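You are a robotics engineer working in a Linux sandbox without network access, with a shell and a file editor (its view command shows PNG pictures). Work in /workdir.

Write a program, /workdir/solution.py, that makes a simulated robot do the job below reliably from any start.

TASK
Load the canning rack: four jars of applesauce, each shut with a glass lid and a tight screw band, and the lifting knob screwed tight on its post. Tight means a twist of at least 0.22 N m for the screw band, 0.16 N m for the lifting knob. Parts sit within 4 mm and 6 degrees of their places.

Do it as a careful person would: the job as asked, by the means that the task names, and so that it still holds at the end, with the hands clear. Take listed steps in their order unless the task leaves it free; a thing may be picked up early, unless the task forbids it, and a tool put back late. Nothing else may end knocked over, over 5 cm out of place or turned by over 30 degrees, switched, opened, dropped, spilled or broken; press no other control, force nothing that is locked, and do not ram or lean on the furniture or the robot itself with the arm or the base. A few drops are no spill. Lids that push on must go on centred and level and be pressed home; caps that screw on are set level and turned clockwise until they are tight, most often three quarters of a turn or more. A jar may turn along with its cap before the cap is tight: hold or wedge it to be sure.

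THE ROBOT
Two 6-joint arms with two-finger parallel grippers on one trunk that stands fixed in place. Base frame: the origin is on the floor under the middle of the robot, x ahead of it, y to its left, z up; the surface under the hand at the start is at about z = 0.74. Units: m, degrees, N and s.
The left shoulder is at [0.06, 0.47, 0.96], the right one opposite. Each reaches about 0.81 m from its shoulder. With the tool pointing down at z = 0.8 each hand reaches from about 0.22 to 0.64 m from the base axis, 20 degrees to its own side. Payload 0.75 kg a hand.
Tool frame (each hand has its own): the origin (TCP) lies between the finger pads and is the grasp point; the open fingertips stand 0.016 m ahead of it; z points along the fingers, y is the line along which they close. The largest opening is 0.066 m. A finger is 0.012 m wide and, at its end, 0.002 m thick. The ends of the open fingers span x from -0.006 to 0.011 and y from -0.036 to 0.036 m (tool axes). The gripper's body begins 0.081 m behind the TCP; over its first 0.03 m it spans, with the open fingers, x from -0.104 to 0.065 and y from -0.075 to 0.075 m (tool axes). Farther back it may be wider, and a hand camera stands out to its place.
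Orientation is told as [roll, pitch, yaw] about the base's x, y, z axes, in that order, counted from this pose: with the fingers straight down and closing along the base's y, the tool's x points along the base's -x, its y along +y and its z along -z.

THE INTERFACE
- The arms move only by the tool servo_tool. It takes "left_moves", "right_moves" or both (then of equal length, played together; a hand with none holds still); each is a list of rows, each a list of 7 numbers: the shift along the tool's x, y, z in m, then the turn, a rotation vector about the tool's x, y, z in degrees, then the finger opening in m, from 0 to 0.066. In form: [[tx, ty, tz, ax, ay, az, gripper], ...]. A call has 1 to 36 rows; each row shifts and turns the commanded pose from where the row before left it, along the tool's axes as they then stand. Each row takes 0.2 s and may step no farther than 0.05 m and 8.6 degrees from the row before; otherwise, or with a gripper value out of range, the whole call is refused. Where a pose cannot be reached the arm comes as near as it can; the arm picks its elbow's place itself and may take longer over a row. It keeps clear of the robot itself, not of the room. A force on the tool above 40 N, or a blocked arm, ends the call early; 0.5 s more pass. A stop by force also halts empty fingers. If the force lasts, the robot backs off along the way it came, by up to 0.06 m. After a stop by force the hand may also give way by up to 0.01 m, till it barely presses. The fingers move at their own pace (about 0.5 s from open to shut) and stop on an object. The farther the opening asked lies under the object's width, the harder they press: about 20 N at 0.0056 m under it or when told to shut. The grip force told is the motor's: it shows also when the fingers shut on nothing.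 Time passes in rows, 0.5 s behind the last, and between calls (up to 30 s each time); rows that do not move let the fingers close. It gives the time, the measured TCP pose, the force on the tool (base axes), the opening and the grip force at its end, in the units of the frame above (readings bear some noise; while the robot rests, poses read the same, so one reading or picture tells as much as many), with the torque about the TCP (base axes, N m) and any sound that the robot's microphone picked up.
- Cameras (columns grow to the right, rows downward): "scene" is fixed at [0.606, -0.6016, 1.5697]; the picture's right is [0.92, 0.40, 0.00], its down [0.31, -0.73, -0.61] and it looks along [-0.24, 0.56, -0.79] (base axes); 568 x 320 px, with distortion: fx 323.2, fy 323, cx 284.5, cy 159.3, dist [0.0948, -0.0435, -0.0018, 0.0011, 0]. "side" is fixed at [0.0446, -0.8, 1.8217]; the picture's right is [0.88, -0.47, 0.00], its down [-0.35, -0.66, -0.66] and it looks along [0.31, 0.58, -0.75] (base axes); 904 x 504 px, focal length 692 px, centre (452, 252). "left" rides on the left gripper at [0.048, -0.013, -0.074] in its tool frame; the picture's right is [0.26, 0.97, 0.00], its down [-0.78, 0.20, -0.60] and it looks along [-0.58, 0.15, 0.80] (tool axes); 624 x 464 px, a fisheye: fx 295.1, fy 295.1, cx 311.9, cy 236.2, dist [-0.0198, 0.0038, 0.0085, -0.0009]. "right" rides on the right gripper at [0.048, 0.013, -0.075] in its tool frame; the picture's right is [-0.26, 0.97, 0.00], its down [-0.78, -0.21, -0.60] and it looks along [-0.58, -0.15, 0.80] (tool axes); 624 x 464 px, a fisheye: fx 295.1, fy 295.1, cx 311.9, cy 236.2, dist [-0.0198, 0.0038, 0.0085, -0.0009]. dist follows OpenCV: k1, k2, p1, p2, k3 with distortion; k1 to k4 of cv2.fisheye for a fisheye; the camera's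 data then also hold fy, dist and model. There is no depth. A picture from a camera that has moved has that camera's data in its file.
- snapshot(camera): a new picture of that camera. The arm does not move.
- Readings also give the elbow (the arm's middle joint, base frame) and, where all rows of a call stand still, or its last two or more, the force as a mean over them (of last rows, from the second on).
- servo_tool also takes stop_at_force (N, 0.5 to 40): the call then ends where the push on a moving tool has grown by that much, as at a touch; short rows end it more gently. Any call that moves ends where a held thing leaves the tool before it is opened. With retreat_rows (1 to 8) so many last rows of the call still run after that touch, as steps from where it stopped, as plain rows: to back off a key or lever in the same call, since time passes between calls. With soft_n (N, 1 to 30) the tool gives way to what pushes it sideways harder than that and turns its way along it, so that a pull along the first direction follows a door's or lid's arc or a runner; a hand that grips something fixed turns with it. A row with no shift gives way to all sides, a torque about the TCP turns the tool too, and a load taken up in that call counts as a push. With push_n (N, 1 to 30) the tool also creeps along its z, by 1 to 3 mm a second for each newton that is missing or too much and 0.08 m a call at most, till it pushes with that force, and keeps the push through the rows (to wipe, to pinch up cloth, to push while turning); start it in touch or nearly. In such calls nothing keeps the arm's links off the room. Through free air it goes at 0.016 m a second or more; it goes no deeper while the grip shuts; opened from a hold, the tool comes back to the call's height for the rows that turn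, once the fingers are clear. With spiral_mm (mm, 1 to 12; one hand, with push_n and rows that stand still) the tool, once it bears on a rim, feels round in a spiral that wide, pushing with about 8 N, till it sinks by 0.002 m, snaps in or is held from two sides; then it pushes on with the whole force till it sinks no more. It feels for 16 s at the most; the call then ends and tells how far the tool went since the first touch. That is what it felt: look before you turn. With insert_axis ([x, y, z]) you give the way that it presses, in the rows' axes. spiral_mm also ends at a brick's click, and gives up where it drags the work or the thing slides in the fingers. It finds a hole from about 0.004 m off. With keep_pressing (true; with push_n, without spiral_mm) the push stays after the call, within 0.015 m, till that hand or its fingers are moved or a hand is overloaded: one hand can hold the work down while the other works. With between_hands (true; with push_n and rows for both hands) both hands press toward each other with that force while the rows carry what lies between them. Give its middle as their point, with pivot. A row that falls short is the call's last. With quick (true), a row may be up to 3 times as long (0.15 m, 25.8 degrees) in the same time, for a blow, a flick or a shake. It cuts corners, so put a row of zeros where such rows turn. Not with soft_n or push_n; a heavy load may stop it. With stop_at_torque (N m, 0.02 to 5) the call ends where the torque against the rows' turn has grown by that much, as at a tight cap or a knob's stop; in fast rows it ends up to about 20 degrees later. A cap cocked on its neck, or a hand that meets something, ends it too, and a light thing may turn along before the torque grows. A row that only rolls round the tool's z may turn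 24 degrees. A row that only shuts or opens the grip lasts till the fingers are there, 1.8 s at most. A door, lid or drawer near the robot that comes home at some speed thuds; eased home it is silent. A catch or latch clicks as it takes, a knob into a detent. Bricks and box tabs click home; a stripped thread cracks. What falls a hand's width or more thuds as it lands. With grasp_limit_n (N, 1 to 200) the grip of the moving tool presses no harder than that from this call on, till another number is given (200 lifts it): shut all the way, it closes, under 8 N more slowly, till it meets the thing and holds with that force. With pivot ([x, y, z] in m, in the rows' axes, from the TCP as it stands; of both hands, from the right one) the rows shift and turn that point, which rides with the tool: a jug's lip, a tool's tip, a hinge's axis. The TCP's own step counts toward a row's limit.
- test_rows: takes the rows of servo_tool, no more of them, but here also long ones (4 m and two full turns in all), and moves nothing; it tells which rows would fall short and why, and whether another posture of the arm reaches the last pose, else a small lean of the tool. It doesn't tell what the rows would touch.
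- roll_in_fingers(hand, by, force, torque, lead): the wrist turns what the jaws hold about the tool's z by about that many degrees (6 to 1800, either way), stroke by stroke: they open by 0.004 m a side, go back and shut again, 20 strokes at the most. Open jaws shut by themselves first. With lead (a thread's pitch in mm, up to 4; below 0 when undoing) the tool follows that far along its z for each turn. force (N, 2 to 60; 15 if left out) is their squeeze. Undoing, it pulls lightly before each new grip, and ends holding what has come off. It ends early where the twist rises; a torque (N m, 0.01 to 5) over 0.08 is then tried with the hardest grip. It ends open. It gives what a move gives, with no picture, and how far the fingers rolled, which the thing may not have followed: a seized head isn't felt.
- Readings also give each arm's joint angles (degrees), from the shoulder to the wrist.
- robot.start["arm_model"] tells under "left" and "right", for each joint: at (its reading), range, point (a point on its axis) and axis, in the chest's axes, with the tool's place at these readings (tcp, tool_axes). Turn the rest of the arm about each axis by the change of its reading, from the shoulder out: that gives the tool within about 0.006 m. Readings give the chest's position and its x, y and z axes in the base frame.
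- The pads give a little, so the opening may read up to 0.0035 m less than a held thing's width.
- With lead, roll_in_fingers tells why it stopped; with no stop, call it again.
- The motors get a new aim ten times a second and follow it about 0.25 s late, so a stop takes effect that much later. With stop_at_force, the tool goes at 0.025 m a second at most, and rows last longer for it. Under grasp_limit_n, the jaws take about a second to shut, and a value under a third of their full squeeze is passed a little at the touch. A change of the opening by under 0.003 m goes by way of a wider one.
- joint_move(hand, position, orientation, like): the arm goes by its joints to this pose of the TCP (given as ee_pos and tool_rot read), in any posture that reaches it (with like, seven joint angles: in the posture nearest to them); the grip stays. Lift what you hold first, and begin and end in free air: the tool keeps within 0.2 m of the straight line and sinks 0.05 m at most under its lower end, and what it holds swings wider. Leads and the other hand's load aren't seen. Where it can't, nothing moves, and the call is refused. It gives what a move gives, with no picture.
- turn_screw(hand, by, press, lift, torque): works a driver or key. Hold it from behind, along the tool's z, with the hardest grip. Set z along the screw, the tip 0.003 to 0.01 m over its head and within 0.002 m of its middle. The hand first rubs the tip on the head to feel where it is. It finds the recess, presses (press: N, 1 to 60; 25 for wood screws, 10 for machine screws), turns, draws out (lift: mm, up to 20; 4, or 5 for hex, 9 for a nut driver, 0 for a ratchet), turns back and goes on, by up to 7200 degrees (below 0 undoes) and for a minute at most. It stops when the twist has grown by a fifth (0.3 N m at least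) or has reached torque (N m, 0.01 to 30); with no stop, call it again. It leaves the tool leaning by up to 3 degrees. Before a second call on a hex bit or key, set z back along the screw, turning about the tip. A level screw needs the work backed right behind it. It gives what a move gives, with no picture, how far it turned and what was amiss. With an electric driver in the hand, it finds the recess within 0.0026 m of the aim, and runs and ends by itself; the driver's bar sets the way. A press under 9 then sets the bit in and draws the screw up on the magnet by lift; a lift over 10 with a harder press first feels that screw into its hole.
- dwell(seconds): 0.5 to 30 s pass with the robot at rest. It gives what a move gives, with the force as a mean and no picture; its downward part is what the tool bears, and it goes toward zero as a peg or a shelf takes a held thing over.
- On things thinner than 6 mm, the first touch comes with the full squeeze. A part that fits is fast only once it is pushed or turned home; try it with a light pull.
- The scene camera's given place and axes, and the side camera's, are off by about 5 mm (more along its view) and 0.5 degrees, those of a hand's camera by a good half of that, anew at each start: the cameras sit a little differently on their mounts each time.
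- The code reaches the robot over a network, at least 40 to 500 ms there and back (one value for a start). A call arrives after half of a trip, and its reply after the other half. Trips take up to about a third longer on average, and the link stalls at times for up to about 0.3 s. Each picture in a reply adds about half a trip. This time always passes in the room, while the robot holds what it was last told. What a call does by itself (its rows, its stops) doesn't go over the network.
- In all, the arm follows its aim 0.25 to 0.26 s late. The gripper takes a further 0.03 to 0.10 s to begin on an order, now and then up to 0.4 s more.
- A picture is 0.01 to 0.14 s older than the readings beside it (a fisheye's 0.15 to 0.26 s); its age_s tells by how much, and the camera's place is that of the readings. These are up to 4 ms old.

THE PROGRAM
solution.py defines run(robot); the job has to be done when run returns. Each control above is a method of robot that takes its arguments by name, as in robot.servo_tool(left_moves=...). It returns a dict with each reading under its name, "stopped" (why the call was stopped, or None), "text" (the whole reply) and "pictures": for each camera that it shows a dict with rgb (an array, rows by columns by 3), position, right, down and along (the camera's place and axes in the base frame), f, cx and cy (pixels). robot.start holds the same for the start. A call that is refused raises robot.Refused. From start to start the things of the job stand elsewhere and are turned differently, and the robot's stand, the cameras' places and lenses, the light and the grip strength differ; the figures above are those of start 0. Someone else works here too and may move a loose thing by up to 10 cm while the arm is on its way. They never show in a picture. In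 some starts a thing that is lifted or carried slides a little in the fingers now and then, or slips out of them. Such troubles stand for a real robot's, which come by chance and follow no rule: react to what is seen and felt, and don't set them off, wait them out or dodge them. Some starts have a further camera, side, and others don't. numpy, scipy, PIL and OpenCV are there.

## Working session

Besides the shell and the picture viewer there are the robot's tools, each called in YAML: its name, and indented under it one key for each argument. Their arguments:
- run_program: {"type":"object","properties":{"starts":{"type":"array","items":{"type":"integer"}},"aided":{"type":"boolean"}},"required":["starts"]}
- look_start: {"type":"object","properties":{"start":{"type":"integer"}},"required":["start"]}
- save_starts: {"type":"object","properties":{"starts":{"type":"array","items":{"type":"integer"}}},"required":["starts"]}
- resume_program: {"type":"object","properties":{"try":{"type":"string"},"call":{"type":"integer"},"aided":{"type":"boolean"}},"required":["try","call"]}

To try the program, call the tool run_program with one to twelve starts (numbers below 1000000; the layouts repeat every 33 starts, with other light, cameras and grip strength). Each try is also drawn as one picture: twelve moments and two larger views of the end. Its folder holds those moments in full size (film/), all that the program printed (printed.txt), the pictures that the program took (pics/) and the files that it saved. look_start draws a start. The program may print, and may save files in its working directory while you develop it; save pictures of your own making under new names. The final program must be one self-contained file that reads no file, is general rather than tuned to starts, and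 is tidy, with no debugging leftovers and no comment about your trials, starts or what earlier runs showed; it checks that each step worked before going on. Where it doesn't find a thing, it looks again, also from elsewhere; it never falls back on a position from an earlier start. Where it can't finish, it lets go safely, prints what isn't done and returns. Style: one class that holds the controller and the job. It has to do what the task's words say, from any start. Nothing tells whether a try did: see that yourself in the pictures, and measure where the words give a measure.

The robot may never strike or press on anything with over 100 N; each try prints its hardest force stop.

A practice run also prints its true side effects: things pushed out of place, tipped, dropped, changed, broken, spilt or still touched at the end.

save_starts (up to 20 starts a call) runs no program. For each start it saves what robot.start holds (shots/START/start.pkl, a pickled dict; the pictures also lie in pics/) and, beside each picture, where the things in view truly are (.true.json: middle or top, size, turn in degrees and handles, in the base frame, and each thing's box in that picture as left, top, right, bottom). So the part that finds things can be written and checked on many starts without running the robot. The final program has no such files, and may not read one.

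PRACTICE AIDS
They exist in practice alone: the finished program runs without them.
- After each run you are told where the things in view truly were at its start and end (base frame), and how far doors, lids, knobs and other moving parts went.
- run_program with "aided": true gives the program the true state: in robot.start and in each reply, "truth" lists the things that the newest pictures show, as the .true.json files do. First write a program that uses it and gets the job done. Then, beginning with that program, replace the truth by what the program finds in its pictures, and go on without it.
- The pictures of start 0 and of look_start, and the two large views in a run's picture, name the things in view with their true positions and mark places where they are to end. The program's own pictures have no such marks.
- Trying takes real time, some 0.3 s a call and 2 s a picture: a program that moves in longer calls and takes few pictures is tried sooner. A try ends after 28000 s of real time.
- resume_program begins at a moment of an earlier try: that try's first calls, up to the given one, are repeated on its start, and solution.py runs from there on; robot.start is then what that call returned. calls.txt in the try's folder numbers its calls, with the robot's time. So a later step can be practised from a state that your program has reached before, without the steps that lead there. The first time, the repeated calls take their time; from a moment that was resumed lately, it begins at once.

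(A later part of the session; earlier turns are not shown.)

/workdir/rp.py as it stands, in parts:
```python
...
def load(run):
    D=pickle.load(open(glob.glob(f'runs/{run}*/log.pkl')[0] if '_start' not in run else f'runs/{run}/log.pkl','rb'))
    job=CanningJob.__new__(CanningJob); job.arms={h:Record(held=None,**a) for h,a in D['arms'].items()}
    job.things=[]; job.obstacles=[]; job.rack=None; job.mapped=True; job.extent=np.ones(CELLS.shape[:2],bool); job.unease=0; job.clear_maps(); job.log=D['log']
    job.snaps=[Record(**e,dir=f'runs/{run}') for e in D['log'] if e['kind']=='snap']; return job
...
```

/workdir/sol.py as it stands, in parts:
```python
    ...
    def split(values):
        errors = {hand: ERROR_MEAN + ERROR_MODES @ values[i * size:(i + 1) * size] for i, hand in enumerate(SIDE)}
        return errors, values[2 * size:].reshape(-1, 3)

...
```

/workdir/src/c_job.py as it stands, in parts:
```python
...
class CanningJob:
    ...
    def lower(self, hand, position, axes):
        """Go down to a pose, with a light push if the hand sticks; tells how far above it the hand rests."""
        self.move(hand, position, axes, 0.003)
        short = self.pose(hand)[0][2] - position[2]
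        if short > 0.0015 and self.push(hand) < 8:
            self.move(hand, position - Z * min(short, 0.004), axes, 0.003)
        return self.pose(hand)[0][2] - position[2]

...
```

```bash
cd /workdir; grep "TROUBLE\|lose\|REFUSED\|STOP.*force\|TEXT\|sits False" runs/035_*/ev.txt | cut -c10-200; grep -A7 "FORCED" runs/035_*/ev.txt | grep inhand | cut -c10-150; python t57.py 035 | grep -v "canning rack.*drag_rack"
```

```text
start138/ev.txt:  52   148  TROUBLE stopped in row 8 (left hand): the held thing left the tool; the commanded pose is now the measured one
start145/ev.txt: 422   974   lose jar[ 0.289 -0.028  0.74 ]
start154/ev.txt: 425   993  TROUBLE the fingers do not get down beside the lid
start154/ev.txt: 442  1023  TROUBLE the fingers do not get down beside the lid
start154/ev.txt: 458  1050  TROUBLE the fingers do not get down beside the lid
start154/ev.txt: 541  1219  TROUBLE stopped in row 9 (right hand): the held thing left the tool; the commanded pose is now the measured one
start154/ev.txt: 780  1762  TROUBLE stopped in row 16 (right hand): the held thing left the tool; the commanded pose is now the measured one
start156/ev.txt: 431  1072   lose lid[0.604 0.111 0.744]
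start159/ev.txt: 561  1538   lose jar[0.574 0.314 0.74 ]
start159/ev.txt: 561  1538  TROUBLE the jar has been moved
start163/ev.txt: 206   570  TROUBLE stopped in row 15 (left hand): the held thing left the tool; the commanded pose is now the measured one
start163/ev.txt: 721  1956  TROUBLE stopped in row 9 (left hand): the held thing left the tool; the commanded pose is now the measured one
start163/ev.txt: 844  2286  TROUBLE no jar is in sight
start163/ev.txt: 894  2415  TROUBLE no jar is in sight
start163/ev.txt: 944  2556  TROUBLE no jar is in sight
start163/ev.txt: 992  2687  TROUBLE no jar is in sight
start163/ev.txt:1040  2812  TROUBLE no jar is in sight
start163/ev.txt:1088  2947  TROUBLE no jar is in sight
start163/ev.txt:1136  3073  TROUBLE no jar is in sight
start134/ev.txt- 108   271   inhand lidded 0.75 [ 3.1 -0.2 43.4] lean1.8 err[-1.8 -2.3  0.8] tilt1
start135/ev.txt- 100   263   inhand lidded 0.76 [ 5.  -0.7 44.3] lean1.7 err[-0.  -0.3  1.1] tilt0
start138/ev.txt- 192   478   inhand banded 0.89 [ 6.3  0.1 47.4] lean0.4 err[-0.5 -0.7 -2.3] tilt0
start143/ev.txt- 101   261   inhand lidded 0.76 [ 5.3 -0.3 43.8] lean1.4 err[-3.1 -2.6  1.6] tilt0
start145/ev.txt- 101   239   inhand lidded 0.67 [ 7.2 -0.5 44. ] lean2.3 err[-0.4 -1.5  1.6] tilt1
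start150/ev.txt-  92   247   inhand lidded 0.64 [ 4.3 -0.7 45.6] lean0.8 err[ 0.9 -1.3 -0.8] tilt0
start154/ev.txt- 148   338   inhand banded 0.64 [ 6.1 -1.5 48. ] lean0.8 err[-0.3  0.2 -1.7] tilt0
start156/ev.txt- 140   359   inhand lidded 0.73 [ 6.6 -0.5 43. ] lean1.5 err[ 1.4 -0.4  0.7] tilt1
start159/ev.txt- 147   396   inhand banded 0.83 [ 4.2 -0.3 48.6] lean0.2 err[-1.1 -0.9 -2.4] tilt0
start161/ev.txt- 137   362   inhand banded 0.73 [ 5.4 -1.  47.6] lean0.4 err[-3.4 -1.6 -1.2] tilt1
start162/ev.txt-  95   224   inhand lidded 0.65 [ 5.1 -0.9 44.2] lean1.1 err[ 0.6  0.5 -1.3] tilt0
start163/ev.txt-  95   265   inhand lidded 0.55 [ 4.9 -0.8 46. ] lean1.2 err[-3.4 -0.6  0.6] tilt0
035_start134
035_start135
035_start138
  49-58 preserving jar [0.33  0.23  0.774] moved 4mm tilt 0->0 | TROUBLE stopped in row 8 (left hand): the held thing left the tool; the commanded pose is 
  775-786 lifting knob [0.34  0.131 0.757] moved 42mm tilt 0->0 | drag_rack; drag_rack
035_start143
035_start145
  811-826 canning rack [ 0.435 -0.056  0.798] moved 4mm tilt 0->0 | right knob; screw_knob right
035_start150
  744-753 canning rack [ 0.446 -0.069  0.798] moved 4mm tilt 0->0 | 
035_start154
  457-465 lid board [ 0.462 -0.232  0.744] moved 4mm tilt 0->0 | TROUBLE the fingers do not get down beside the lid; recover; right lid
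  473-477 glass lid [ 0.605 -0.23   0.754] moved 4mm tilt 0->0 | recover; right lid; right lid
  922-936 canning rack [0.419 0.045 0.798] moved 4mm tilt 0->0 | left knob; screw_knob left
035_start156
  67-70 canning rack [ 0.467 -0.043  0.798] moved 59mm tilt 0->0 | right lid; right lid
  755-766 lifting knob [0.292 0.085 0.757] moved 47mm tilt 0->0 | drag_rack; left knob; right knob
035_start159
  46-561 preserving jar [0.457 0.274 0.774] moved 42mm tilt 0->0 | left jar; TROUBLE the jar has been moved; recover
035_start161
  754-765 lifting knob [0.316 0.097 0.757] moved 66mm tilt 0->0 | drag_rack; left knob; right knob
035_start162
  721-734 canning rack [ 0.442 -0.064  0.798] moved 5mm tilt 0->0 | screw_knob right
035_start163
```

```bash
cd /workdir && sed -n '/^ 19[0-9] /,/^ 215 /p' runs/035_start163/ev.txt | cut -c1-170; echo; sed -n '/^ 69[0-9] /,/^ 76[0-9] /p' runs/035_start163/ev.txt | cut -c1-200; python - <<'E'
from rp import *
for run,n in (('035_start163',206),('035_start163',721),('035_start138',52),('035_start154',541),('035_start154',780),('031_start131',172),('031_start129',570)):
    job=load(run); L=[e for e in job.log if e['kind']!='snap']; i=[k for k,e in enumerate(L) if e['n']==n][0]
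    h='left' if 'left_moves' in L[i]['args'] else 'right'; print(run,n,h,'rows',len(L[i]['args'][h+'_moves']),L[i-1]['r'][h+'_ee_pos'],L[i]['r'][h+'_ee_pos'],L[i]['r']['time']-L[i-1]['r']['time'],L[i-1]['r'][h+'_finger_force'],L[i]['r'][h+'_grip_width'],[l for l in L[i]['r']['text'].split('\n') if 'sound' in l.lower() or 'micro' in l.lower()])
    print(np.array(L[i]['args'][h+'_moves'])[:18,:3].round(3).tolist())
E
```

```text
 193   534   seen shut[ 0.286 -0.035  0.74 ] err[-3.5  0.1  0. ] tilt0 lid[ 0  0 35]/0 band[ 0  0 34]/0
 193   534  carry_out PLAN left shut[ 0.286 -0.035  0.74 ]->rack [ 0.532 -0.002  0.745] t30 y-20/0 c-98.8
 197   546   rack [0.4842 0.0438 0.74  ] 1.7 err[-0.8  1.8  0.5] tilt0
 200   553   seen shut[ 0.288 -0.031  0.74 ] err[-2.1  3.6  0. ] tilt0 lid[ 0  0 35]/0 band[ 0  0 34]/0
 202   560   settle l [-0.8 -0.2  1. ]
 204   565   down l [ 1.   1.7 -1.3] F [-1.8, 2.1, -0.8]
 205   566   grip l 0.0554 32.8
 206   570   STOP stopped in row 15 (left hand): the held thing left the tool; the commanded pose is now the measured one
 206   570  TROUBLE stopped in row 15 (left hand): the held thing left the tool; the commanded pose is now the measured one
 206   570  recover
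 210   578  survey
 244   657   errors ('left', array([ 0.7, -1. ,  0.6, -2. ,  0.6,  1.6,  0.3,  2.3, -0.6, -0. , -0.1])) ('right', array([-0.2, -0.9,  0.5,  0.3,  3.8,  0.3,  9. , -1.4, -
 244   657   obstacles 483 rack [0.4853 0.0441 0.74  ]
 244   657   lid[ 0.308 -0.133  0.747]#19 lid[0.325 0.028 0.741]#15 jar[0.595 0.233 0.74 ]#11 jar[0.475 0.235 0.74 ]#7 band[ 0.303 -0.291  0.74 ]#9 knob[0.278 0.234 0.74 
 244   657  carry_out PLAN left jar[0.348 0.273 0.74 ]->table [ 0.275 -0.013  0.74 ] t0 y-10/20 c14.0
 249   679   seen jar[0.348 0.272 0.74 ] err[-2.6  2.1 -0.2] tilt0 
 251   686   settle l [-0.7 -0.4  1.1]
 253   692   down l [-0.1  0.1  0.3] F [-1.4, 1.2, -0.1]
 254   694   grip l 0.0546 32.6
 256   700   inhand jar 0.79 [ 6.   0.5 44.3] lean1.4 err[-2.1  1.5 -1.8] tilt1
 259   711   settle l [0.  0.1 1.1]
 260   714   lower l [-0.2 -0.7  0.7] F [0.4, -2.2, -2.0]
 264   721   seen jar[ 0.274 -0.014  0.74 ] err[-2.8  1.3 -0.2] tilt0 
 264   721  carry_out PLAN right lid[ 0.308 -0.133  0.747]->jar [ 0.274 -0.014  0.802] t0 y10/0 c0.4
 273   744   gauged lid[ 0.308 -0.134  0.748] lean0.0 err[-2.9  0.1  0.5] tilt0
 273   744  carry_out PLAN right lid[ 0.308 -0.134  0.748]->jar [ 0.274 -0.014  0.802] t0 y0/0 c0.3
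 276   752   settle r [ 0.8 -0.1  1.3]
 278   756   down r [-1.3 -1.4 -0.3] F [-0.8, -0.8, -0.6]
 279   758   grip r 0.0471 19.2
 281   762   inhand lid 0.84 [ 2.4 -0.8 19.2] lean0.3 err[-3.7  0.1 -0.9] tilt0
 281   762   seen jar[ 0.275 -0.015  0.74 ] err[-2.2  0.3  0.2] tilt0 
 283   770   settle r [-0.7 -0.1 -1.5]
 284   772   lower r [ 0.3 -0.6  1.4] F [-2.7, -6.2, -1.6]
 285   772   sits True lid 0.72 [ 2.6 -0.8 19. ] lean0.6 err[-4.1 -0.4 -0.6] tilt1
 289   780   seen lidded[ 0.273 -0.016  0.74 ] err[-3.9  0.  -0.1] tilt0 lid[ 0  0 35]/0
 289   780  square_lid lidded[ 0.273 -0.016  0.74 ]
 292   786   seen lidded[ 0.273 -0.016  0.74 ] err[-3.5  0.1 -0.2] tilt0 lid[ 0  0 35]/0
 295   796   settle r [-0.   0.5  1.3]
 297   801   down r [ 0.4 -0.1  0.5] F [-1.6, -5.5, -0.9]
 298   803   grip r 0.0471 19.3
 300   806   roll r 90 q6 35 T -0.03 z0.8203 F [0.1, 0.8, -0.3] 0.0661 False
 301   808   grip r 0.047 18.7
 305   816   seen lidded[ 0.273 -0.015  0.74 ] err[-4.  -0.7 -0.2] tilt0 lid[ 0  0 35]/0
 305   816  carry_out PLAN right band[ 0.486 -0.227  0.74 ]->lidded [ 0.273 -0.015  0.802] t0 y30/0 c0.5
 308   823   seen band[ 0.485 -0.227  0.74 ] err[-2.6 -0.4  0.3] tilt0 
 310   830   settle r [-0.5  0.1  0.9]
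 312   836   down r [2.4 2.2 1.3] F [4.5, 2.3, -0.4]
 313   838   grip r 0.0561 32.9
 315   842   inhand band 0.93 [ 6.9 -0.9 19.3] lean0.3 err[-4.   0.4 -1.4] tilt2
 315   842   seen lidded[ 0.273 -0.014  0.74 ] err[-3.5  0.2 -0.1] tilt0 lid[ 0  0 35]/0
 321   862   settle r [-0.5 -0.2 -0.4]
 322   865   lower r [ 1.5 -0.   0.9] F [1.0, -2.1, -0.7]
 323   865   sits True band 0.99 [ 7.3 -0.9 18.8] lean0.4 err[-3.2 -0.3 -0.7] tilt2
 327   873   seen banded[ 0.273 -0.013  0.744] err[-3.6  0.7  4.2] tilt0 lid[ 0  1 35]/0 band[ 0  0 39]/0
 327   873  screw_band banded[ 0.273 -0.013  0.744]
 330   878   seen banded[ 0.273 -0.014  0.744] err[-3.9  0.3  4.2] tilt0 lid[ 0  1 35]/0 band[ 0  0 39]/0
 333   888   settle r [0.3 0.5 0.5]
 336   895   down r [0.6 0.7 0.7] F [-0.9, -3.5, -1.0]
 337   897   grip r 0.0556 33.1
 338   902   roll r 320 q6 159 T 0.02 z0.8198 F [2.0, 2.2, -0.4] 0.0556 False
 341   909   down r [0.8 2.  2.1] F [1.0, 0.8, 0.2]
 342   911   grip r 0.0551 33.0
 343   913   roll r 40 q6 -119 T -0.04 z0.8212 F [1.5, 1.8, 0.4] 0.0551 False
 350   934   settle l [ 0.6 -1.1  0.4]
 352   939   grip l 0.0521 32.6
 352   939   side [ 0.2699 -0.011   0.8359] jar [0.272, -0.009, 0.842] F [1.3, -1.0, -0.2] [0.7, 4.4, -2.5]
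 354   958   roll r 279 q6 159 T 0.06 z0.8899 F [-3.6, -5.5, -8.0] 0.0549 False
 355   959   roll r 3 q6 162 T 0.08 z0.8900 F [-3.0, -4.8, -8.0] 0.0549 False
 358   967   down r [-0.2  1.3  1. ] F [-1.8, -6.8, -1.1]
 359   969   grip r 0.0548 32.7
 360   981   STOP stopped in row 34 (right hand): the torque grew by the amount asked; the commanded pose is now the measured on
 360   981   roll r 319 q6 5 T -0.23 z0.8870 F [0.5, 2.9, 0.0] 0.0548 True
 361   982   roll r 3 q6 6 T 0.23 z0.8869 F [2.1, 2.8, -1.0] 0.0548 False
 362   983   roll r 3 q6 8 T 0.4 z0.8867 F [0.1, 1.0, -0.3] 0.0548 False
 362   983   end_hoist
 365   995    lower r [-0.4 -1.1 -3.3] F [-0.7, -2.0, -0.6]
 373  1014   seen shut[ 0.274 -0.007  0.74 ] err[-3.5 -0.3  0. ] tilt0 lid[ 0  1 35]/0 band[ 0  0 34]/0
 373  1014  carry_out PLAN left shut[ 0.274 -0.007  0.74 ]->rack [ 0.534 -0.001  0.745] t30 y10/0 c-99.1
 377  1027   rack [0.4856 0.0442 0.74  ] 2.3 err[-1.4  1.2  0.5] tilt0
 380  1034   seen shut[ 0.276 -0.004  0.74 ] err[-2.1  2.9  0. ] tilt0 lid[ 0  1 35]/0 band[ 0  0 34]/0
 383  1044   settle l [0.7 0.5 0.4]
 385  1048   down l [-0.6  0.2 -0.7] F [-0.7, 2.9, -1.4]
 386  1050   grip l 0.0552 33.0
 388  1056   inhand shut 0.94 [38.   0.6 71.5] lean2.7 err[-0.8  1.6 -2.3] tilt1
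 388  1056   rack [0.4856 0.0442 0.74  ] 2.3 err[-1.4  1.2  0.5] tilt0
 391  1067   settle l [-0.5  0.6 -1.2]
 392  1071   lower l [ 0.6 -0.5  1.3] F [1.3, -0.3, -3.0]
 396  1078   seen shut[ 0.534 -0.     0.745] err[-2.5  2.8  0. ] tilt0 lid[ 0  1 35]/0 band[ 0  0 34]/0
 396  1078  carry_out PLAN left jar[0.475 0.235 0.74 ]->table [ 0.275 -0.013  0.74 ] t0 y-20/20 c13.8
 399  1084   seen jar[0.476 0.235 0.74 ] err[-3.2  2.3 -0.1] tilt0 
 403  1097   settle l [-0.1 -0.5  0.2]
 405  1101   settle l [-0.4  0.6  0.6]
 407  1107   down l [ 0.3  0.4 -0.7] F [-0.3, 0.6, -0.7]
 408  1109   grip l 0.0548 33.6
 410  1116   inhand jar 0.71 [ 5.7  0.2 41.1] lean1.2 err[-2.6  2.2  0.5] tilt0
 412  1124   settle l [-0.6  1.  -2. ]
 414  1129   lower l [ 1.2 -1.7  2.6] F [-3.2, 8.6, -0.9]
 418  1136   seen jar[ 0.279 -0.016  0.74 ] err[-1.4  1.3 -0. ] tilt0 
 418  1136  carry_out PLAN right lid[ 0.599 -0.156  0.746]->jar [ 0.279 -0.016  0.802] t10 y10/-10 c2.0
 427  1161   gauged lid[ 0.597 -0.156  0.746] lean18.1 err[-3.1  0.7  0.1] tilt21
 427  1161  carry_out PLAN right lid[ 0.597 -0.156  0.746]->jar [ 0.279 -0.016  0.802] t5 y10/-10 c1.6
 433  1179   settle r [0.2 0.  1.5]
 435  1183   down r [1.5 0.7 1.1] F [9.9, 3.6, 2.5]
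 436  1185   grip r 0.0471 18.4
 438  1190   inhand lid 0.91 [ 7.5 -0.4 19.5] lean2.4 err[-3.4 -0.1 -0.3] tilt4
 438  1190   seen jar[ 0.278 -0.016  0.74 ] err[-1.9  0.5  0.2] tilt0 
 443  1206   settle r [-0.5  0.  -1.2]
 444  1208   lower r [0.2 0.  1.5] F [-0.4, -2.7, 0.6]
 445  1208   sits True lid 0.79 [ 7.6 -0.2 19.5] lean1.7 err[-2.7 -0.5 -0.2] tilt1
 449  1216   seen lidded[ 0.276 -0.018  0.74 ] err[-4.2 -0.6 -0.1] tilt0 lid[-1 -1 35]/0
 449  1216  square_lid lidded[ 0.276 -0.018  0.74 ]
 452  1222   seen lidded[ 0.275 -0.018  0.74 ] err[-4.6 -0.8 -0.1] tilt0 lid[-1 -1 35]/0
 457  1237   settle r [-0.6 -0.7  0.9]
 459  1242   down r [ 0.7 -0.9 -1.1] F [-0.5, -1.2, -1.1]
 460  1244   grip r 0.047 16.6
 462  1248   roll r 90 q6 64 T -0.02 z0.8188 F [-2.1, -4.0, -1.8] 0.0658 False
 463  1250   grip r 0.0471 19.3
 467  1256   seen lidded[ 0.276 -0.018  0.74 ] err[-4.3  0.2 -0.3] tilt0 lid[ 0  0 35]/0
 467  1256  carry_out PLAN right band[ 0.625 -0.27   0.74 ]->lidded [ 0.276 -0.018  0.802] t10 y0/0 c2.0
 470  1264   seen band[ 0.625 -0.271  0.74 ] err[-1.7 -0.7  0.7] tilt0 
 474  1277   settle r [-0.7  0.2 -2.5]
 476  1282   down r [-0.8 -0.  -1.4] F [-7.2, -3.0, -1.0]
 477  1283   grip r 0.0553 33.5
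 479  1289   inhand band 0.95 [ 5.3 -0.9 18.7] lean0.4 err[-3.3  0.1  0.1] tilt0
 479  1289   seen lidded[ 0.277 -0.017  0.74 ] err[-3.2  0.7  0.1] tilt0 lid[ 0  0 35]/0
 482  1299   settle r [-0.1 -0.3 -1.7]
 484  1305   lower r [0.4 0.6 1.2] F [-2.8, -6.6, -3.4]
 485  1305   sits True band 0.99 [ 5.7 -0.9 18.4] lean0.4 err[-2.9  0.  -0.5] tilt1
 489  1312   seen banded[ 0.276 -0.016  0.744] err[-2.7  0.2  4.4] tilt0 lid[ 1  0 35]/0 band[ 0  0 39]/0
 489  1312  screw_band banded[ 0.276 -0.016  0.744]
 492  1318   seen banded[ 0.276 -0.016  0.744] err[-3.3 -0.4  4.2] tilt0 lid[ 1  0 35]/0 band[ 0  0 39]/0
 494  1324   settle r [0.6 0.5 1.9]
 497  1332   down r [ 0.3 -0.1 -1.1] F [-1.0, -0.6, -1.1]
 498  1334   grip r 0.0552 32.4
 499  1339   roll r 320 q6 160 T -0.01 z0.8187 F [0.8, 1.9, 0.3] 0.0552 False
 504  1351   down r [0.4 0.2 0.6] F [1.1, 2.6, -0.1]
 505  1353   grip r 0.0554 32.8
 506  1354   roll r 40 q6 -119 T 0.0 z0.8197 F [-1.4, -2.8, 0.4] 0.0554 False
 513  1376   settle l [-0.2 -0.8  1. ]
 515  1381   grip l 0.0526 33.1
 515  1381   side [ 0.2702 -0.0157  0.836 ] jar [0.273, -0.015, 0.842] F [0.8, -1.4, -0.1] [-0.8, -1.7, -1.8]
 517  1394   roll r 278 q6 159 T 0.02 z0.8920 F [1.1, 4.3, 0.4] 0.0554 False
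 518  1396   roll r 3 q6 162 T -0.02 z0.8921 F [1.3, 3.3, 2.0] 0.0554 False
 521  1403   down r [-0.1  1.4  0.1] F [1.8, 2.9, 0.6]
 522  1405   grip r 0.0551 32.8
 524  1422   roll r 319 q6 159 T 0.04 z0.8873 F [-1.4, -3.4, 0.5] 0.055 False
 525  1424   roll r 3 q6 162 T 0.04 z0.8874 F [-1.0, -2.5, -0.4] 0.055 False
 528  1431   down r [-0.1 -0.5 -0.5] F [-1.9, -5.9, -1.7]
 529  1433   grip r 0.0546 32.8
 531  1444   STOP stopped in row 3 (right hand): the torque grew by the amount asked; the commanded pose is now the measured one
 531  1444   roll r 318 q6 26 T -0.24 z0.8872 F [0.5, 2.5, 0.0] 0.0546 True
 532  1445   roll r 3 q6 26 T 0.33 z0.8871 F [0.6, 1.6, -0.8] 0.0546 False
 533  1446   roll r 1 q6 27 T 0.4 z0.8871 F [0.6, 2.1, 0.6] 0.0546 False
 533  1446   end_hoist
 536  1458    lower r [ 1.7 -1.9 -1.5] F [1.2, 3.1, 2.9]
 544  1478   seen shut[ 0.277 -0.016  0.74 ] err[-4.   0.4  0. ] tilt0 lid[ 0  0 35]/0 band[ 0  0 34]/0
 544  1478  carry_out PLAN right shut[ 0.277 -0.016  0.74 ]->rack [ 0.441 -0.004  0.745] t10 y-10/0 c-93.3
 546  1482   rack [0.4858 0.0436 0.74  ] 2.2 err[-1.2  0.6  0.5] tilt0
 549  1488   seen shut[ 0.277 -0.016  0.74 ] err[-3.8  0.1  0. ] tilt0 lid[ 0  0 35]/0 band[ 0  0 34]/0
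 552  1498   settle r [ 0.1 -0.5  0.4]
 554  1503   down r [-0.7  0.  -0. ] F [0.0, 0.1, -1.6]
 555  1505   grip r 0.0552 32.8
 557  1510   inhand shut 0.88 [13.4 -1.9 78.5] lean4.2 err[-2.3 -0.2 -2.1] tilt5
 557  1510   rack [0.4858 0.0436 0.74  ] 2.2 err[-1.2  0.6  0.5] tilt0
 562  1528   settle r [ 0.3 -0.4  0.2]
 564  1535   lower r [ 1.2  1.  -0.7] F [2.4, 1.7, -2.9]
 568  1542   seen shut[ 0.439 -0.006  0.745] err[-2.7  0.1  0. ] tilt0 lid[ 1  0 35]/0 band[ 0  0 34]/0
 568  1542  carry_out PLAN left jar[0.595 0.233 0.74 ]->table [ 0.275 -0.013  0.74 ] t5 y0/10 c15.2
 573  1557   seen jar[0.595 0.233 0.74 ] err[-2.1  1.3 -0. ] tilt0 
 575  1563   settle l [ 0.1 -0.2  1.3]
 577  1570   down l [-1.4 -0.8 -1.7] F [2.6, -1.1, -1.2]
 578  1571   grip l 0.0548 33.3
 580  1578   inhand jar 0.77 [ 8.5 -0.  43.6] lean1.0 err[-2.2  2.4 -2.6] tilt0
 583  1588   settle l [-0.1  1.1 -0.6]
 585  1594   lower l [ 0.5 -1.9 -0.6] F [0.5, -1.6, -2.9]
 589  1602   seen jar[ 0.277 -0.016  0.74 ] err[-1.2  0.5 -0.2] tilt0 
 589  1602  carry_out PLAN left lid[0.325 0.028 0.741]->jar [ 0.277 -0.016  0.802] t15 y-30/0 c7.2
 596  1617   gauged lid[0.325 0.029 0.74 ] lean0.0 err[-2.   1.6  0.5] tilt0
 596  1617  carry_out PLAN left lid[0.325 0.029 0.74 ]->jar [ 0.277 -0.015  0.802] t20 y-30/0 c7.1
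 600  1630   settle l [ 0.2 -0.4 -0.7]
 602  1634   down l [-0.1  0.9 -1.5] F [-0.7, 0.4, -0.4]
 603  1636   grip l 0.0472 19.0
 605  1640   inhand lid 0.88 [ 8.6  0.2 18.9] lean2.0 err[-1.4  0.5  0.8] tilt0
 605  1640   seen jar[ 0.277 -0.017  0.74 ] err[-0.7 -0.6 -0.1] tilt0 lid[  5  -8 110]/0
 608  1650   settle l [ 0.5 -0.   0.4]
 609  1653   lower l [0.2 0.  0.7] F [0.1, 1.1, -1.4]
 610  1653   sits True lid 0.72 [ 8.2  0.6 19. ] lean1.5 err[-2.1  2.1 -0.1] tilt3
 614  1660   seen lidded[ 0.276 -0.014  0.74 ] err[-1.9  2.6  0.1] tilt0 lid[ 0  1 35]/0
 614  1660  square_lid lidded[ 0.276 -0.014  0.74 ]
 619  1674   seen lidded[ 0.275 -0.016  0.74 ] err[-3.2  0.8 -0.3] tilt0 lid[ 0  1 35]/0
 624  1689   settle r [ 0.1 -0.   0.5]
 626  1694   down r [0.1 0.6 0.6] F [0.7, 2.9, 0.0]
 627  1696   grip r 0.0472 19.2
 629  1699   roll r 90 q6 36 T -0.03 z0.8200 F [-1.8, -2.1, -1.2] 0.066 False
 630  1702   grip r 0.0474 19.1
 634  1708   seen lidded[ 0.275 -0.015  0.74 ] err[-4.  -0.2 -0.2] tilt0 lid[ 0  0 35]/0
 634  1708  carry_out PLAN right band[ 0.303 -0.291  0.74 ]->lidded [ 0.275 -0.015  0.802] t10 y20/0 c7.6
 637  1715   seen band[ 0.302 -0.291  0.74 ] err[-1.6  0.1  0.5] tilt0 
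 639  1723   settle r [0.  0.9 1.7]
 643  1733   settle r [0.6 0.1 0.3]
 645  1738   down r [-0.9 -1.1 -0.8] F [-1.6, -3.0, -1.6]
 646  1739   grip r 0.0546 33.1
 648  1746   inhand band 0.93 [ 6.3 -0.9 19. ] lean0.5 err[-3.6  0.3 -0.1] tilt1
 648  1746   seen lidded[ 0.276 -0.015  0.74 ] err[-3.3  0.4  0. ] tilt0 lid[ 0  0 35]/0
 653  1761   settle r [-0.4  0.7  0.3]
 654  1765   lower r [1.1 0.9 1.2] F [0.2, -0.9, -1.4]
 655  1765   sits True band 1.00 [ 6.8 -0.9 18.8] lean0.2 err[-3.3 -1.2 -0.6] tilt1
 659  1772   seen banded[ 0.276 -0.013  0.744] err[-3.1 -0.2  3.9] tilt0 lid[ 1  0 35]/0 band[ 0  0 39]/0
 659  1772  screw_band banded[ 0.276 -0.013  0.744]
 662  1778   seen banded[ 0.276 -0.013  0.744] err[-3.5 -0.1  4.2] tilt0 lid[ 1  0 35]/0 band[ 0  0 39]/0
 664  1784   settle r [ 0.8 -0.1 -0.2]
 667  1792   down r [ 0.3 -0.   0.3] F [0.0, -0.3, -0.9]
 668  1794   grip r 0.0548 32.9
 669  1798   roll r 320 q6 159 T -0.02 z0.8197 F [0.0, 0.5, -0.3] 0.0548 False
 672  1806   down r [-1.2  1.2  0.3] F [-1.8, -1.7, -1.1]
 673  1808   grip r 0.0553 33.3
 674  1809   roll r 40 q6 -119 T 0.04 z0.8195 F [0.1, 0.7, 0.1] 0.0553 False
 682  1833   settle l [-0.2  0.1  0. ]
 684  1839   grip l 0.0519 32.9
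 684  1839   side [ 0.2727 -0.0125  0.8388] jar [0.275, -0.01, 0.842] F [0.5, 0.0, 0.1] [1.3, 3.1, -2.1]
 686  1855   roll r 278 q6 159 T 0.08 z0.8876 F [-2.5, -6.3, -8.0] 0.0551 False
 687  1856   roll r 3 q6 162 T 0.04 z0.8877 F [1.0, 2.7, -3.4] 0.0551 False
 690  1864   down r [-0.2  0.6 -0.7] F [-0.7, -1.7, -0.8]
 691  1866   grip r 0.0555 33.4
 692  1880   STOP stopped in row 36 (right hand): the torque grew by the amount asked; the commanded pose is now the measured on
 692  1880   roll r 319 q6 14 T -0.13 z0.8864 F [1.1, 4.0, 1.3] 0.0556 True
 693  1881   roll r 3 q6 15 T 0.23 z0.8863 F [0.1, 1.5, 0.2] 0.0556 False
 694  1882   roll r 3 q6 18 T 0.35 z0.8862 F [0.5, 1.7, 0.4] 0.0556 False
 695  1883   roll r 1 q6 19 T 0.39 z0.8861 F [0.0, 0.4, -0.2] 0.0556 False
 695  1883   end_hoist
 698  1895    lower r [-0.8 -2.  -1.8] F [-0.9, -0.2, 0.3]
 706  1914   seen shut[ 0.273 -0.012  0.74 ] err[-3.1 -0.1  0. ] tilt0 lid[ 1  0 35]/0 band[ 0  0 34]/0
 706  1914  carry_out PLAN left shut[ 0.273 -0.012  0.74 ]->rack [0.531 0.092 0.745] t15 y-10/-40 c-92.5
 710  1926   rack [0.4857 0.0447 0.74  ] 2.3 err[-1.3  1.7  0.5] tilt0
 713  1933   seen shut[ 0.274 -0.01   0.74 ] err[-1.7  2.2  0. ] tilt0 lid[ 1  0 35]/0 band[ 0  0 34]/0
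 717  1946   settle l [ 0.9  0.4 -0.4]
 719  1951   down l [-1.1  0.4 -0.3] F [-0.3, 1.6, -1.2]
 720  1953   grip l 0.0555 33.0
 721  1956   STOP stopped in row 9 (left hand): the held thing left the tool; the commanded pose is now the measured one
 721  1956  TROUBLE stopped in row 9 (left hand): the held thing left the tool; the commanded pose is now the measured one
 721  1956  recover
 725  1963  survey
 759  2042   errors ('left', array([ 0.7, -1. ,  0.6, -2. ,  0.6,  1.6,  0.3,  2.3, -0.6, -0. , -0.1])) ('right', array([-0.2, -0.9,  0.5,  0.3,  3.8,  0.3,  9. , -1.4, -
 759  2042   obstacles 497 rack [0.4853 0.0441 0.74  ]
 759  2042   knob[0.278 0.234 0.74 ]#20 shut[0.533 0.    0.745]#12 shut[ 0.44  -0.002  0.745]#16 banded[ 0.279 -0.007  0.741]#3
 759  2042  screw_band banded[ 0.279 -0.007  0.741]
 762  2063   seen banded[ 0.278 -0.01   0.739] err[-3.4  0.4 -0.7] tilt0 lid[ 0  1 35]/0 band[ 0  0 34]/0
 765  2072   settle r [ 0.9 -0.3 -0.7]
 768  2080   down r [ 0.3 -0.8 -0. ] F [-2.0, -5.3, -1.2]
 769  2082   grip r 0.0556 32.7
 770  2086   roll r 320 q6 159 T 0.0 z0.8197 F [-0.3, 0.5, -0.1] 0.0556 False
 773  2093   down r [-0.2 -0.8 -0.3] F [-1.1, -1.0, -0.2]
 774  2095   grip r 0.0556 33.0
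 775  2097   roll r 40 q6 -119 T 0.05 z0.8193 F [-1.5, -3.0, -0.3] 0.0556 False
 782  2118   settle l [-1.  -0.7  0.3]
 784  2123   grip l 0.0514 33.0
 784  2123   side [ 0.2784 -0.0146  0.8372] jar [0.281, -0.009, 0.845] F [0.5, -1.7, 0.2] [-0.6, -1.8, -4.8]
 785  2124   STOP stopped in row 2 (right hand): the torque grew by the amount asked; the commanded pose is now the measured one
 785  2124   roll r 279 q6 -117 T -0.38 z0.8898 F [0.7, 4.2, 1.2] 0.0558 True
 786  2125   roll r 3 q6 -117 T 0.32 z0.8897 F [0.8, 0.6, 1.4] 0.0557 False
 787  2126   roll r 1 q6 -116 T 0.55 z0.8897 F [-0.9, -0.5, -0.9] 0.0557 False
 787  2126   end_hoist
 791  2141    lower r [1.1 0.7 1.4] F [-2.0, -4.6, 3.6]
 794  2147    roll r 118 q6 0 T 0.04 z0.8502 F [-1.5, -4.3, -1.0] 0.0659 False
 799  2160   seen shut[ 0.278 -0.009  0.74 ] err[-3.8  0.4  0. ] tilt0 lid[ 0  1 35]/0 band[ 0  0 34]/0
 799  2160  carry_out PLAN left shut[ 0.278 -0.009  0.74 ]->rack [0.53  0.093 0.745] t15 y20/-40 c-92.2
 803  2173   rack [0.4858 0.0444 0.74  ] 2.3 err[-1.2  1.4  0.5] tilt0
 808  2184   seen shut[ 0.28  -0.007  0.74 ] err[-2.4  1.5  0. ] tilt0 lid[ 0  1 35]/0 band[ 0  0 34]/0
 810  2193   settle l [-0.1  0.2  1.7]
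 812  2198   down l [-1.9  0.2 -1.5] F [-1.3, 2.8, -1.4]
 813  2200   grip l 0.0557 32.8
 815  2207   inhand shut 0.83 [19.9  1.7 76.9] lean2.2 err[-1.3  0.6 -3.2] tilt0
 815  2207   rack [0.4858 0.0444 0.74  ] 2.3 err[-1.2  1.4  0.5] tilt0
 818  2217   settle l [-0.7  0.1 -0.5]
 820  2223   lower l [-0.3 -0.1 -1. ] F [0.5, -0.9, -1.3]
 826  2234   seen shut[0.529 0.093 0.745] err[-2.   2.3  0. ] tilt0 lid[ 1  1 35]/0 band[ 0  0 34]/0
 826  2234  search .
 844  2286  TROUBLE no jar is in sight
 844  2286  recover
 848  2294  survey
 882  2372   errors ('left', array([ 0.7, -1. ,  0.6, -2. ,  0.6,  1.6,  0.3,  2.3, -0.6, -0. , -0.1])) ('right', array([-0.2, -0.9,  0.5,  0.3,  3.8,  0.3,  9. , -1.4, -
 882  2372   obstacles 470 rack [0.4855 0.0441 0.74  ]
 882  2372   knob[0.278 0.234 0.74 ]#23 shut[ 0.533 -0.005  0.745]#22 shut[ 0.438 -0.007  0.745]#26 shut[0.529 0.093 0.745]#8
 882  2372  search .
 894  2415  TROUBLE no jar is in sight
 894  2415  recover
 898  2424   roll r 32 q6 0 T 0.0 z0.9533 F [-0.4, -0.7, -1.2] 0.0659 False
 898  2424  survey
 932  2507   errors ('left', array([ 0.7, -1. ,  0.6, -2. ,  0.6,  1.6,  0.3,  2.3, -0.6, -0. , -0.1])) ('right', array([-0.2, -0.9,  0.5,  0.3,  3.8,  0.3,  9. , -1.4, -
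 932  2507   obstacles 486 rack [0.4855 0.044  0.74  ]
 932  2507   knob[0.278 0.234 0.74 ]#27 shut[ 0.533 -0.005  0.745]#29 shut[ 0.438 -0.007  0.745]#38 shut[0.529 0.093 0.745]#14
 932  2507  search .
 944  2556  TROUBLE no jar is in sight
 944  2556  recover
 948  2564   roll r 36 q6 0 T 0.0 z0.9493 F [9.2, 0.9, 2.3] 0.0659 False
 948  2564  survey
 982  2645   errors ('left', array([ 0.7, -1. ,  0.6, -2. ,  0.6,  1.6,  0.3,  2.3, -0.6, -0. , -0.1])) ('right', array([-0.2, -0.9,  0.5,  0.3,  3.8,  0.3,  9. , -1.4, -
 982  2645   obstacles 484 rack [0.4853 0.044  0.74  ]
 982  2645   knob[0.278 0.234 0.74 ]#30 shut[ 0.533 -0.004  0.745]#39 shut[ 0.438 -0.007  0.745]#48 shut[0.528 0.093 0.745]#18
 982  2645  search .
 992  2687  TROUBLE no jar is in sight
 992  2687  recover
 996  2695  survey
1032  2780   errors ('left', array([ 0.7, -1. ,  0.6, -2. ,  0.6,  1.6,  0.3,  2.3, -0.6, -0. , -0.1])) ('right', array([-0.2, -0.9,  0.5,  0.3,  3.8,  0.3,  9. , -1.4, -
1032  2780   obstacles 478 rack [0.4854 0.044  0.74  ]
1032  2780   knob[0.278 0.234 0.74 ]#33 shut[ 0.533 -0.004  0.745]#47 shut[ 0.438 -0.008  0.745]#57 shut[0.528 0.093 0.745]#24
1032  2780  search .
1040  2812  TROUBLE no jar is in sight
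1040  2812  recover
1044  2820  survey
1078  2903   errors ('left', array([ 0.7, -1. ,  0.6, -2. ,  0.6,  1.6,  0.3,  2.3, -0.6, -0. , -0.1])) ('right', array([-0.2, -0.9,  0.5,  0.3,  3.8,  0.3,  9. , -1.4, -
1078  2903   obstacles 480 rack [0.4856 0.0439 0.74  ]
1078  2903   knob[0.278 0.234 0.74 ]#37 shut[ 0.533 -0.004  0.745]#55 shut[ 0.439 -0.007  0.745]#69 shut[0.529 0.093 0.745]#30
1078  2903  search .
1088  2947  TROUBLE no jar is in sight
1088  2947  recover
1092  2955  survey
1126  3033   errors ('left', array([ 0.7, -1. ,  0.6, -2. ,  0.6,  1.6,  0.3,  2.3, -0.6, -0. , -0.1])) ('right', array([-0.2, -0.9,  0.5,  0.3,  3.8,  0.3,  9. , -1.4, -
1126  3033   obstacles 490 rack [0.4852 0.044  0.74  ]
1126  3033   knob[0.278 0.234 0.74 ]#40 shut[ 0.531 -0.006  0.745]#64 shut[ 0.439 -0.006  0.745]#80 shut[0.528 0.093 0.745]#36
1126  3033  search .
1136  3073  TROUBLE no jar is in sight
1136  3073  recover
1142  3088  END ['1 jars are not shut and loaded', 'the knob is not tight']

 690  1864   down r [-0.2  0.6 -0.7] F [-0.7, -1.7, -0.8]
 691  1866   grip r 0.0555 33.4
 692  1880   STOP stopped in row 36 (right hand): the torque grew by the amount asked; the commanded pose is now the measured on
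 692  1880   roll r 319 q6 14 T -0.13 z0.8864 F [1.1, 4.0, 1.3] 0.0556 True
 693  1881   roll r 3 q6 15 T 0.23 z0.8863 F [0.1, 1.5, 0.2] 0.0556 False
 694  1882   roll r 3 q6 18 T 0.35 z0.8862 F [0.5, 1.7, 0.4] 0.0556 False
 695  1883   roll r 1 q6 19 T 0.39 z0.8861 F [0.0, 0.4, -0.2] 0.0556 False
 695  1883   end_hoist
 698  1895    lower r [-0.8 -2.  -1.8] F [-0.9, -0.2, 0.3]
 706  1914   seen shut[ 0.273 -0.012  0.74 ] err[-3.1 -0.1  0. ] tilt0 lid[ 1  0 35]/0 band[ 0  0 34]/0
 706  1914  carry_out PLAN left shut[ 0.273 -0.012  0.74 ]->rack [0.531 0.092 0.745] t15 y-10/-40 c-92.5
 710  1926   rack [0.4857 0.0447 0.74  ] 2.3 err[-1.3  1.7  0.5] tilt0
 713  1933   seen shut[ 0.274 -0.01   0.74 ] err[-1.7  2.2  0. ] tilt0 lid[ 1  0 35]/0 band[ 0  0 34]/0
 717  1946   settle l [ 0.9  0.4 -0.4]
 719  1951   down l [-1.1  0.4 -0.3] F [-0.3, 1.6, -1.2]
 720  1953   grip l 0.0555 33.0
 721  1956   STOP stopped in row 9 (left hand): the held thing left the tool; the commanded pose is now the measured one
 721  1956  TROUBLE stopped in row 9 (left hand): the held thing left the tool; the commanded pose is now the measured one
 721  1956  recover
 725  1963  survey
 759  2042   errors ('left', array([ 0.7, -1. ,  0.6, -2. ,  0.6,  1.6,  0.3,  2.3, -0.6, -0. , -0.1])) ('right', array([-0.2, -0.9,  0.5,  0.3,  3.8,  0.3,  9. , -1.4, -1.2, -0.4, -0. ]))
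 759  2042   obstacles 497 rack [0.4853 0.0441 0.74  ]
 759  2042   knob[0.278 0.234 0.74 ]#20 shut[0.533 0.    0.745]#12 shut[ 0.44  -0.002  0.745]#16 banded[ 0.279 -0.007  0.741]#3
 759  2042  screw_band banded[ 0.279 -0.007  0.741]
 762  2063   seen banded[ 0.278 -0.01   0.739] err[-3.4  0.4 -0.7] tilt0 lid[ 0  1 35]/0 band[ 0  0 34]/0
035_start163 206 left rows 23 [0.2862, -0.0348, 0.8147] [0.3813, -0.0322, 0.9338] 4.2999999999999545 32.8 0.0001 []
[[-0.009, 0.004, -0.009], [-0.01, 0.001, -0.017], [-0.01, 0.001, -0.017], [-0.01, 0.001, -0.017], [-0.01, 0.001, -0.017], [-0.01, 0.001, -0.017], [-0.01, 0.001, -0.017], [-0.006, 0.0, -0.01], [0.009, 0.02, 0.019], [-0.003, 0.021, 0.001], [-0.003, 0.021, 0.002], [-0.003, 0.021, 0.002], [-0.003, 0.021, 0.002], [-0.004, 0.021, 0.002], [-0.004, 0.021, 0.002], [-0.004, 0.021, 0.003], [-0.005, 0.021, 0.003], [-0.005, 0.021, 0.003]]
035_start163 721 left rows 29 [0.2728, -0.015, 0.8152] [0.2749, -0.017, 0.9329] 3.0 33.0 0.0 []
[[-0.008, -0.001, -0.011], [-0.005, 0.001, -0.019], [-0.005, 0.001, -0.019], [-0.005, 0.001, -0.019], [-0.005, 0.001, -0.019], [-0.005, 0.001, -0.019], [-0.005, 0.001, -0.019], [-0.003, 0.0, -0.012], [0.001, 0.024, 0.02], [-0.004, 0.023, 0.001], [-0.003, 0.023, 0.001], [-0.001, 0.023, 0.0], [0.0, 0.023, 0.0], [0.002, 0.024, 0.0], [0.004, 0.023, -0.0], [0.005, 0.023, -0.0], [0.007, 0.023, -0.0], [0.008, 0.023, -0.001]]
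035_start138 52 left rows 23 [0.3404, 0.2341, 0.7902] [0.3683, 0.1768, 0.8434] 2.6000000000000227 29.9 0.0 []
[[-0.011, 0.004, -0.006], [-0.009, -0.001, -0.018], [-0.009, -0.001, -0.018], [-0.004, -0.001, -0.007], [-0.022, -0.005, 0.018], [-0.027, -0.002, 0.01], [-0.026, -0.003, 0.01], [-0.025, -0.004, 0.01], [-0.023, -0.005, 0.01], [-0.022, -0.005, 0.01], [-0.021, -0.006, 0.01], [-0.019, -0.007, 0.01], [-0.018, -0.008, 0.009], [-0.017, -0.008, 0.009], [-0.015, -0.009, 0.009], [-0.014, -0.01, 0.008], [-0.006, -0.005, 0.004], [-0.006, -0.005, 0.004]]
035_start154 541 right rows 13 [0.3579, -0.0089, 0.8205] [0.3593, -0.008, 0.884] 2.400000000000091 27.6 0.0 []
[[0.005, -0.003, -0.016], [0.001, 0.0, -0.01], [0.0, 0.0, -0.01], [0.0, 0.0, -0.01], [0.0, 0.0, -0.01], [0.0, 0.0, -0.01], [0.0, 0.0, -0.01], [0.0, 0.0, -0.006], [0.0, 0.0, -0.003], [0.0, 0.0, -0.001], [0.0, 0.0, 0.0], [0.0, 0.0, 0.0], [-0.003, 0.001, 0.014]]
035_start154 780 right rows 25 [0.3451, -0.0333, 0.8161] [0.4056, -0.1226, 0.9177] 3.8999999999998636 27.3 0.0 []
[[-0.006, 0.0, -0.015], [-0.0, -0.001, -0.02], [-0.0, -0.001, -0.02], [-0.0, -0.001, -0.02], [-0.0, -0.001, -0.02], [-0.0, -0.0, -0.004], [0.013, -0.012, 0.004], [0.011, -0.009, -0.001], [0.018, -0.017, -0.003], [0.013, -0.015, -0.003], [0.007, -0.014, -0.003], [-0.004, -0.014, -0.008], [-0.001, -0.011, 0.013], [-0.011, -0.011, -0.004], [-0.015, -0.01, -0.004], [-0.01, -0.004, -0.002], [-0.009, -0.004, -0.001], [-0.011, -0.003, -0.001]]
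031_start131 172 left rows 22 [0.3852, -0.1036, 0.8209] [0.4287, -0.0341, 0.8633] 2.6000000000000227 33.4 0.0001 []
[[-0.018, -0.003, -0.009], [-0.015, 0.0, -0.014], [-0.015, 0.0, -0.014], [-0.006, 0.0, -0.005], [0.014, 0.025, -0.002], [0.007, 0.021, -0.004], [0.006, 0.02, -0.003], [0.005, 0.02, -0.003], [0.004, 0.02, -0.002], [0.005, 0.019, -0.002], [0.002, 0.019, -0.001], [-0.0, 0.019, 0.004], [0.012, 0.018, 0.009], [-0.001, 0.018, -0.0], [-0.002, 0.018, 0.0], [-0.003, 0.018, 0.0], [-0.005, 0.019, 0.0], [-0.005, 0.019, 0.0]]
031_start129 570 right rows 27 [0.6009, -0.2067, 0.7674] [0.6034, -0.2064, 0.8828] 2.300000000000182 18.3 0.0113 []
[[-0.01, -0.001, -0.014], [-0.004, -0.001, -0.02], [-0.004, -0.001, -0.02], [-0.004, -0.001, -0.02], [-0.004, -0.001, -0.02], [-0.004, -0.001, -0.02], [-0.004, -0.001, -0.02], [0.0, 0.0, 0.0], [0.006, 0.028, 0.003], [0.003, 0.025, -0.002], [0.003, 0.025, -0.002], [0.003, 0.025, -0.002], [0.003, 0.025, -0.002], [0.003, 0.025, -0.002], [0.003, 0.025, -0.002], [0.003, 0.025, -0.002], [0.003, 0.025, -0.002], [0.003, 0.025, -0.002]]
```

```bash
cd /workdir && sed -n '/^ 40[0-9] /,/^ 50[0-9] /p' runs/035_start154/ev.txt | cut -c1-170; python rp.py 035_start154:421,438,455 035_start163:717,730,741 035_start145:422 035_start156:431
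```

```text
 401   936   seen jar[0.468 0.129 0.74 ] err[ 0.6 -1.2  0.1] tilt0 
 405   947   settle l [-0.7  0.2  1.1]
 407   953   down l [ 0.7 -0.5  0.2] F [0.3, 0.3, 0.0]
 408   954   grip l 0.0548 28.2
 410   958   inhand jar 0.64 [ 5.9  0.7 43.5] lean5.6 err[-0.7 -0.4  0.6] tilt6
 412   963   settle l [ 1.3 -0.4  1.9]
 413   966   lower l [0.6 0.3 0.9] F [-4.1, 7.4, -2.6]
 417   972   seen jar[ 0.351 -0.013  0.74 ] err[ 0.  -1.   0.3] tilt0 
 417   972  carry_out PLAN right lid[ 0.289 -0.168  0.74 ]->jar [ 0.351 -0.013  0.803] t0 y-10/0 c0.2
 423   990   settle r [ 0.8 -0.2 -0.9]
 425   993   down r [1.7 3.1 6.3] F [-1.5, -2.3, 17.4]
 425   993  TROUBLE the fingers do not get down beside the lid
 425   993  recover
 429   999  carry_out PLAN right lid[ 0.288 -0.169  0.74 ]->jar [ 0.351 -0.013  0.803] t0 y-10/0 c0.1
 436  1010   gauged lid[ 0.288 -0.168  0.74 ] lean0.0 err[-1.5  0.1  0.5] tilt0
 436  1010  carry_out PLAN right lid[ 0.288 -0.168  0.74 ]->jar [ 0.351 -0.013  0.803] t0 y-10/0 c0.4
 440  1019   settle r [ 0.4 -0.5 -0.5]
 442  1023   down r [1.8 0.7 6.1] F [-2.5, -3.6, 15.6]
 442  1023  TROUBLE the fingers do not get down beside the lid
 442  1023  recover
 446  1028  carry_out PLAN right lid[ 0.289 -0.168  0.74 ]->jar [ 0.351 -0.013  0.803] t0 y-20/0 c0.6
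 453  1040   gauged lid[ 0.288 -0.168  0.74 ] lean0.0 err[-1.6  0.3  0.5] tilt0
 453  1040  carry_out PLAN right lid[ 0.288 -0.168  0.74 ]->jar [ 0.351 -0.013  0.803] t0 y-10/0 c0.0
 456  1047   settle r [ 0.7  0.5 -0.4]
 458  1050   down r [2.3 1.6 6.2] F [-3.1, -2.7, 14.4]
 458  1050  TROUBLE the fingers do not get down beside the lid
 458  1050  recover
 462  1056  carry_out PLAN right lid[ 0.288 -0.168  0.74 ]->jar [ 0.351 -0.013  0.803] t0 y20/0 c1.2
 469  1068   gauged lid[ 0.288 -0.168  0.74 ] lean0.0 err[-1.6  0.3  0.5] tilt0
 469  1068  carry_out PLAN right lid[ 0.288 -0.168  0.74 ]->jar [ 0.351 -0.013  0.803] t0 y-20/0 c0.4
 472  1074   settle r [-0.1 -0.5  0.9]
 474  1078   down r [-0.2 -0.4  0.2] F [-2.8, -2.6, 0.1]
 475  1080   grip r 0.0472 18.1
 477  1085   inhand lid 0.97 [ 4.7 -0.9 19.6] lean1.6 err[ 0.6  0.4 -0.9] tilt3
 477  1085   seen jar[ 0.352 -0.011  0.74 ] err[0.9 0.6 0.2] tilt0 
 482  1099   settle r [0.5 0.1 2.8]
 483  1101   lower r [-0.2 -1.2  0.5] F [-3.2, -6.2, -1.4]
 484  1101   sits True lid 0.96 [ 4.5 -1.  19.7] lean0.9 err[-0.2  0.4 -1.1] tilt1
 488  1108   seen lidded[ 0.351 -0.013  0.74 ] err[-0.7 -1.2 -0.4] tilt0 lid[ 0 -1 35]/0
 488  1108  square_lid lidded[ 0.351 -0.013  0.74 ]
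 491  1113   seen lidded[ 0.351 -0.013  0.74 ] err[-0.6 -1.1 -0.1] tilt0 lid[ 0 -1 35]/0
 493  1118   settle r [ 0.4 -0.6 -0.5]
 495  1122   down r [0.2 0.  1.8] F [-3.4, -6.0, -1.9]
 496  1124   grip r 0.0472 18.6
 498  1127   roll r 90 q6 17 T 0.02 z0.8216 F [-1.2, -0.4, 0.6] 0.0659 False
 499  1128   grip r 0.0469 18.1
 503  1134   seen lidded[ 0.351 -0.012  0.74 ] err[-1.  -0.4 -0.3] tilt0 lid[ 0  0 35]/0
```

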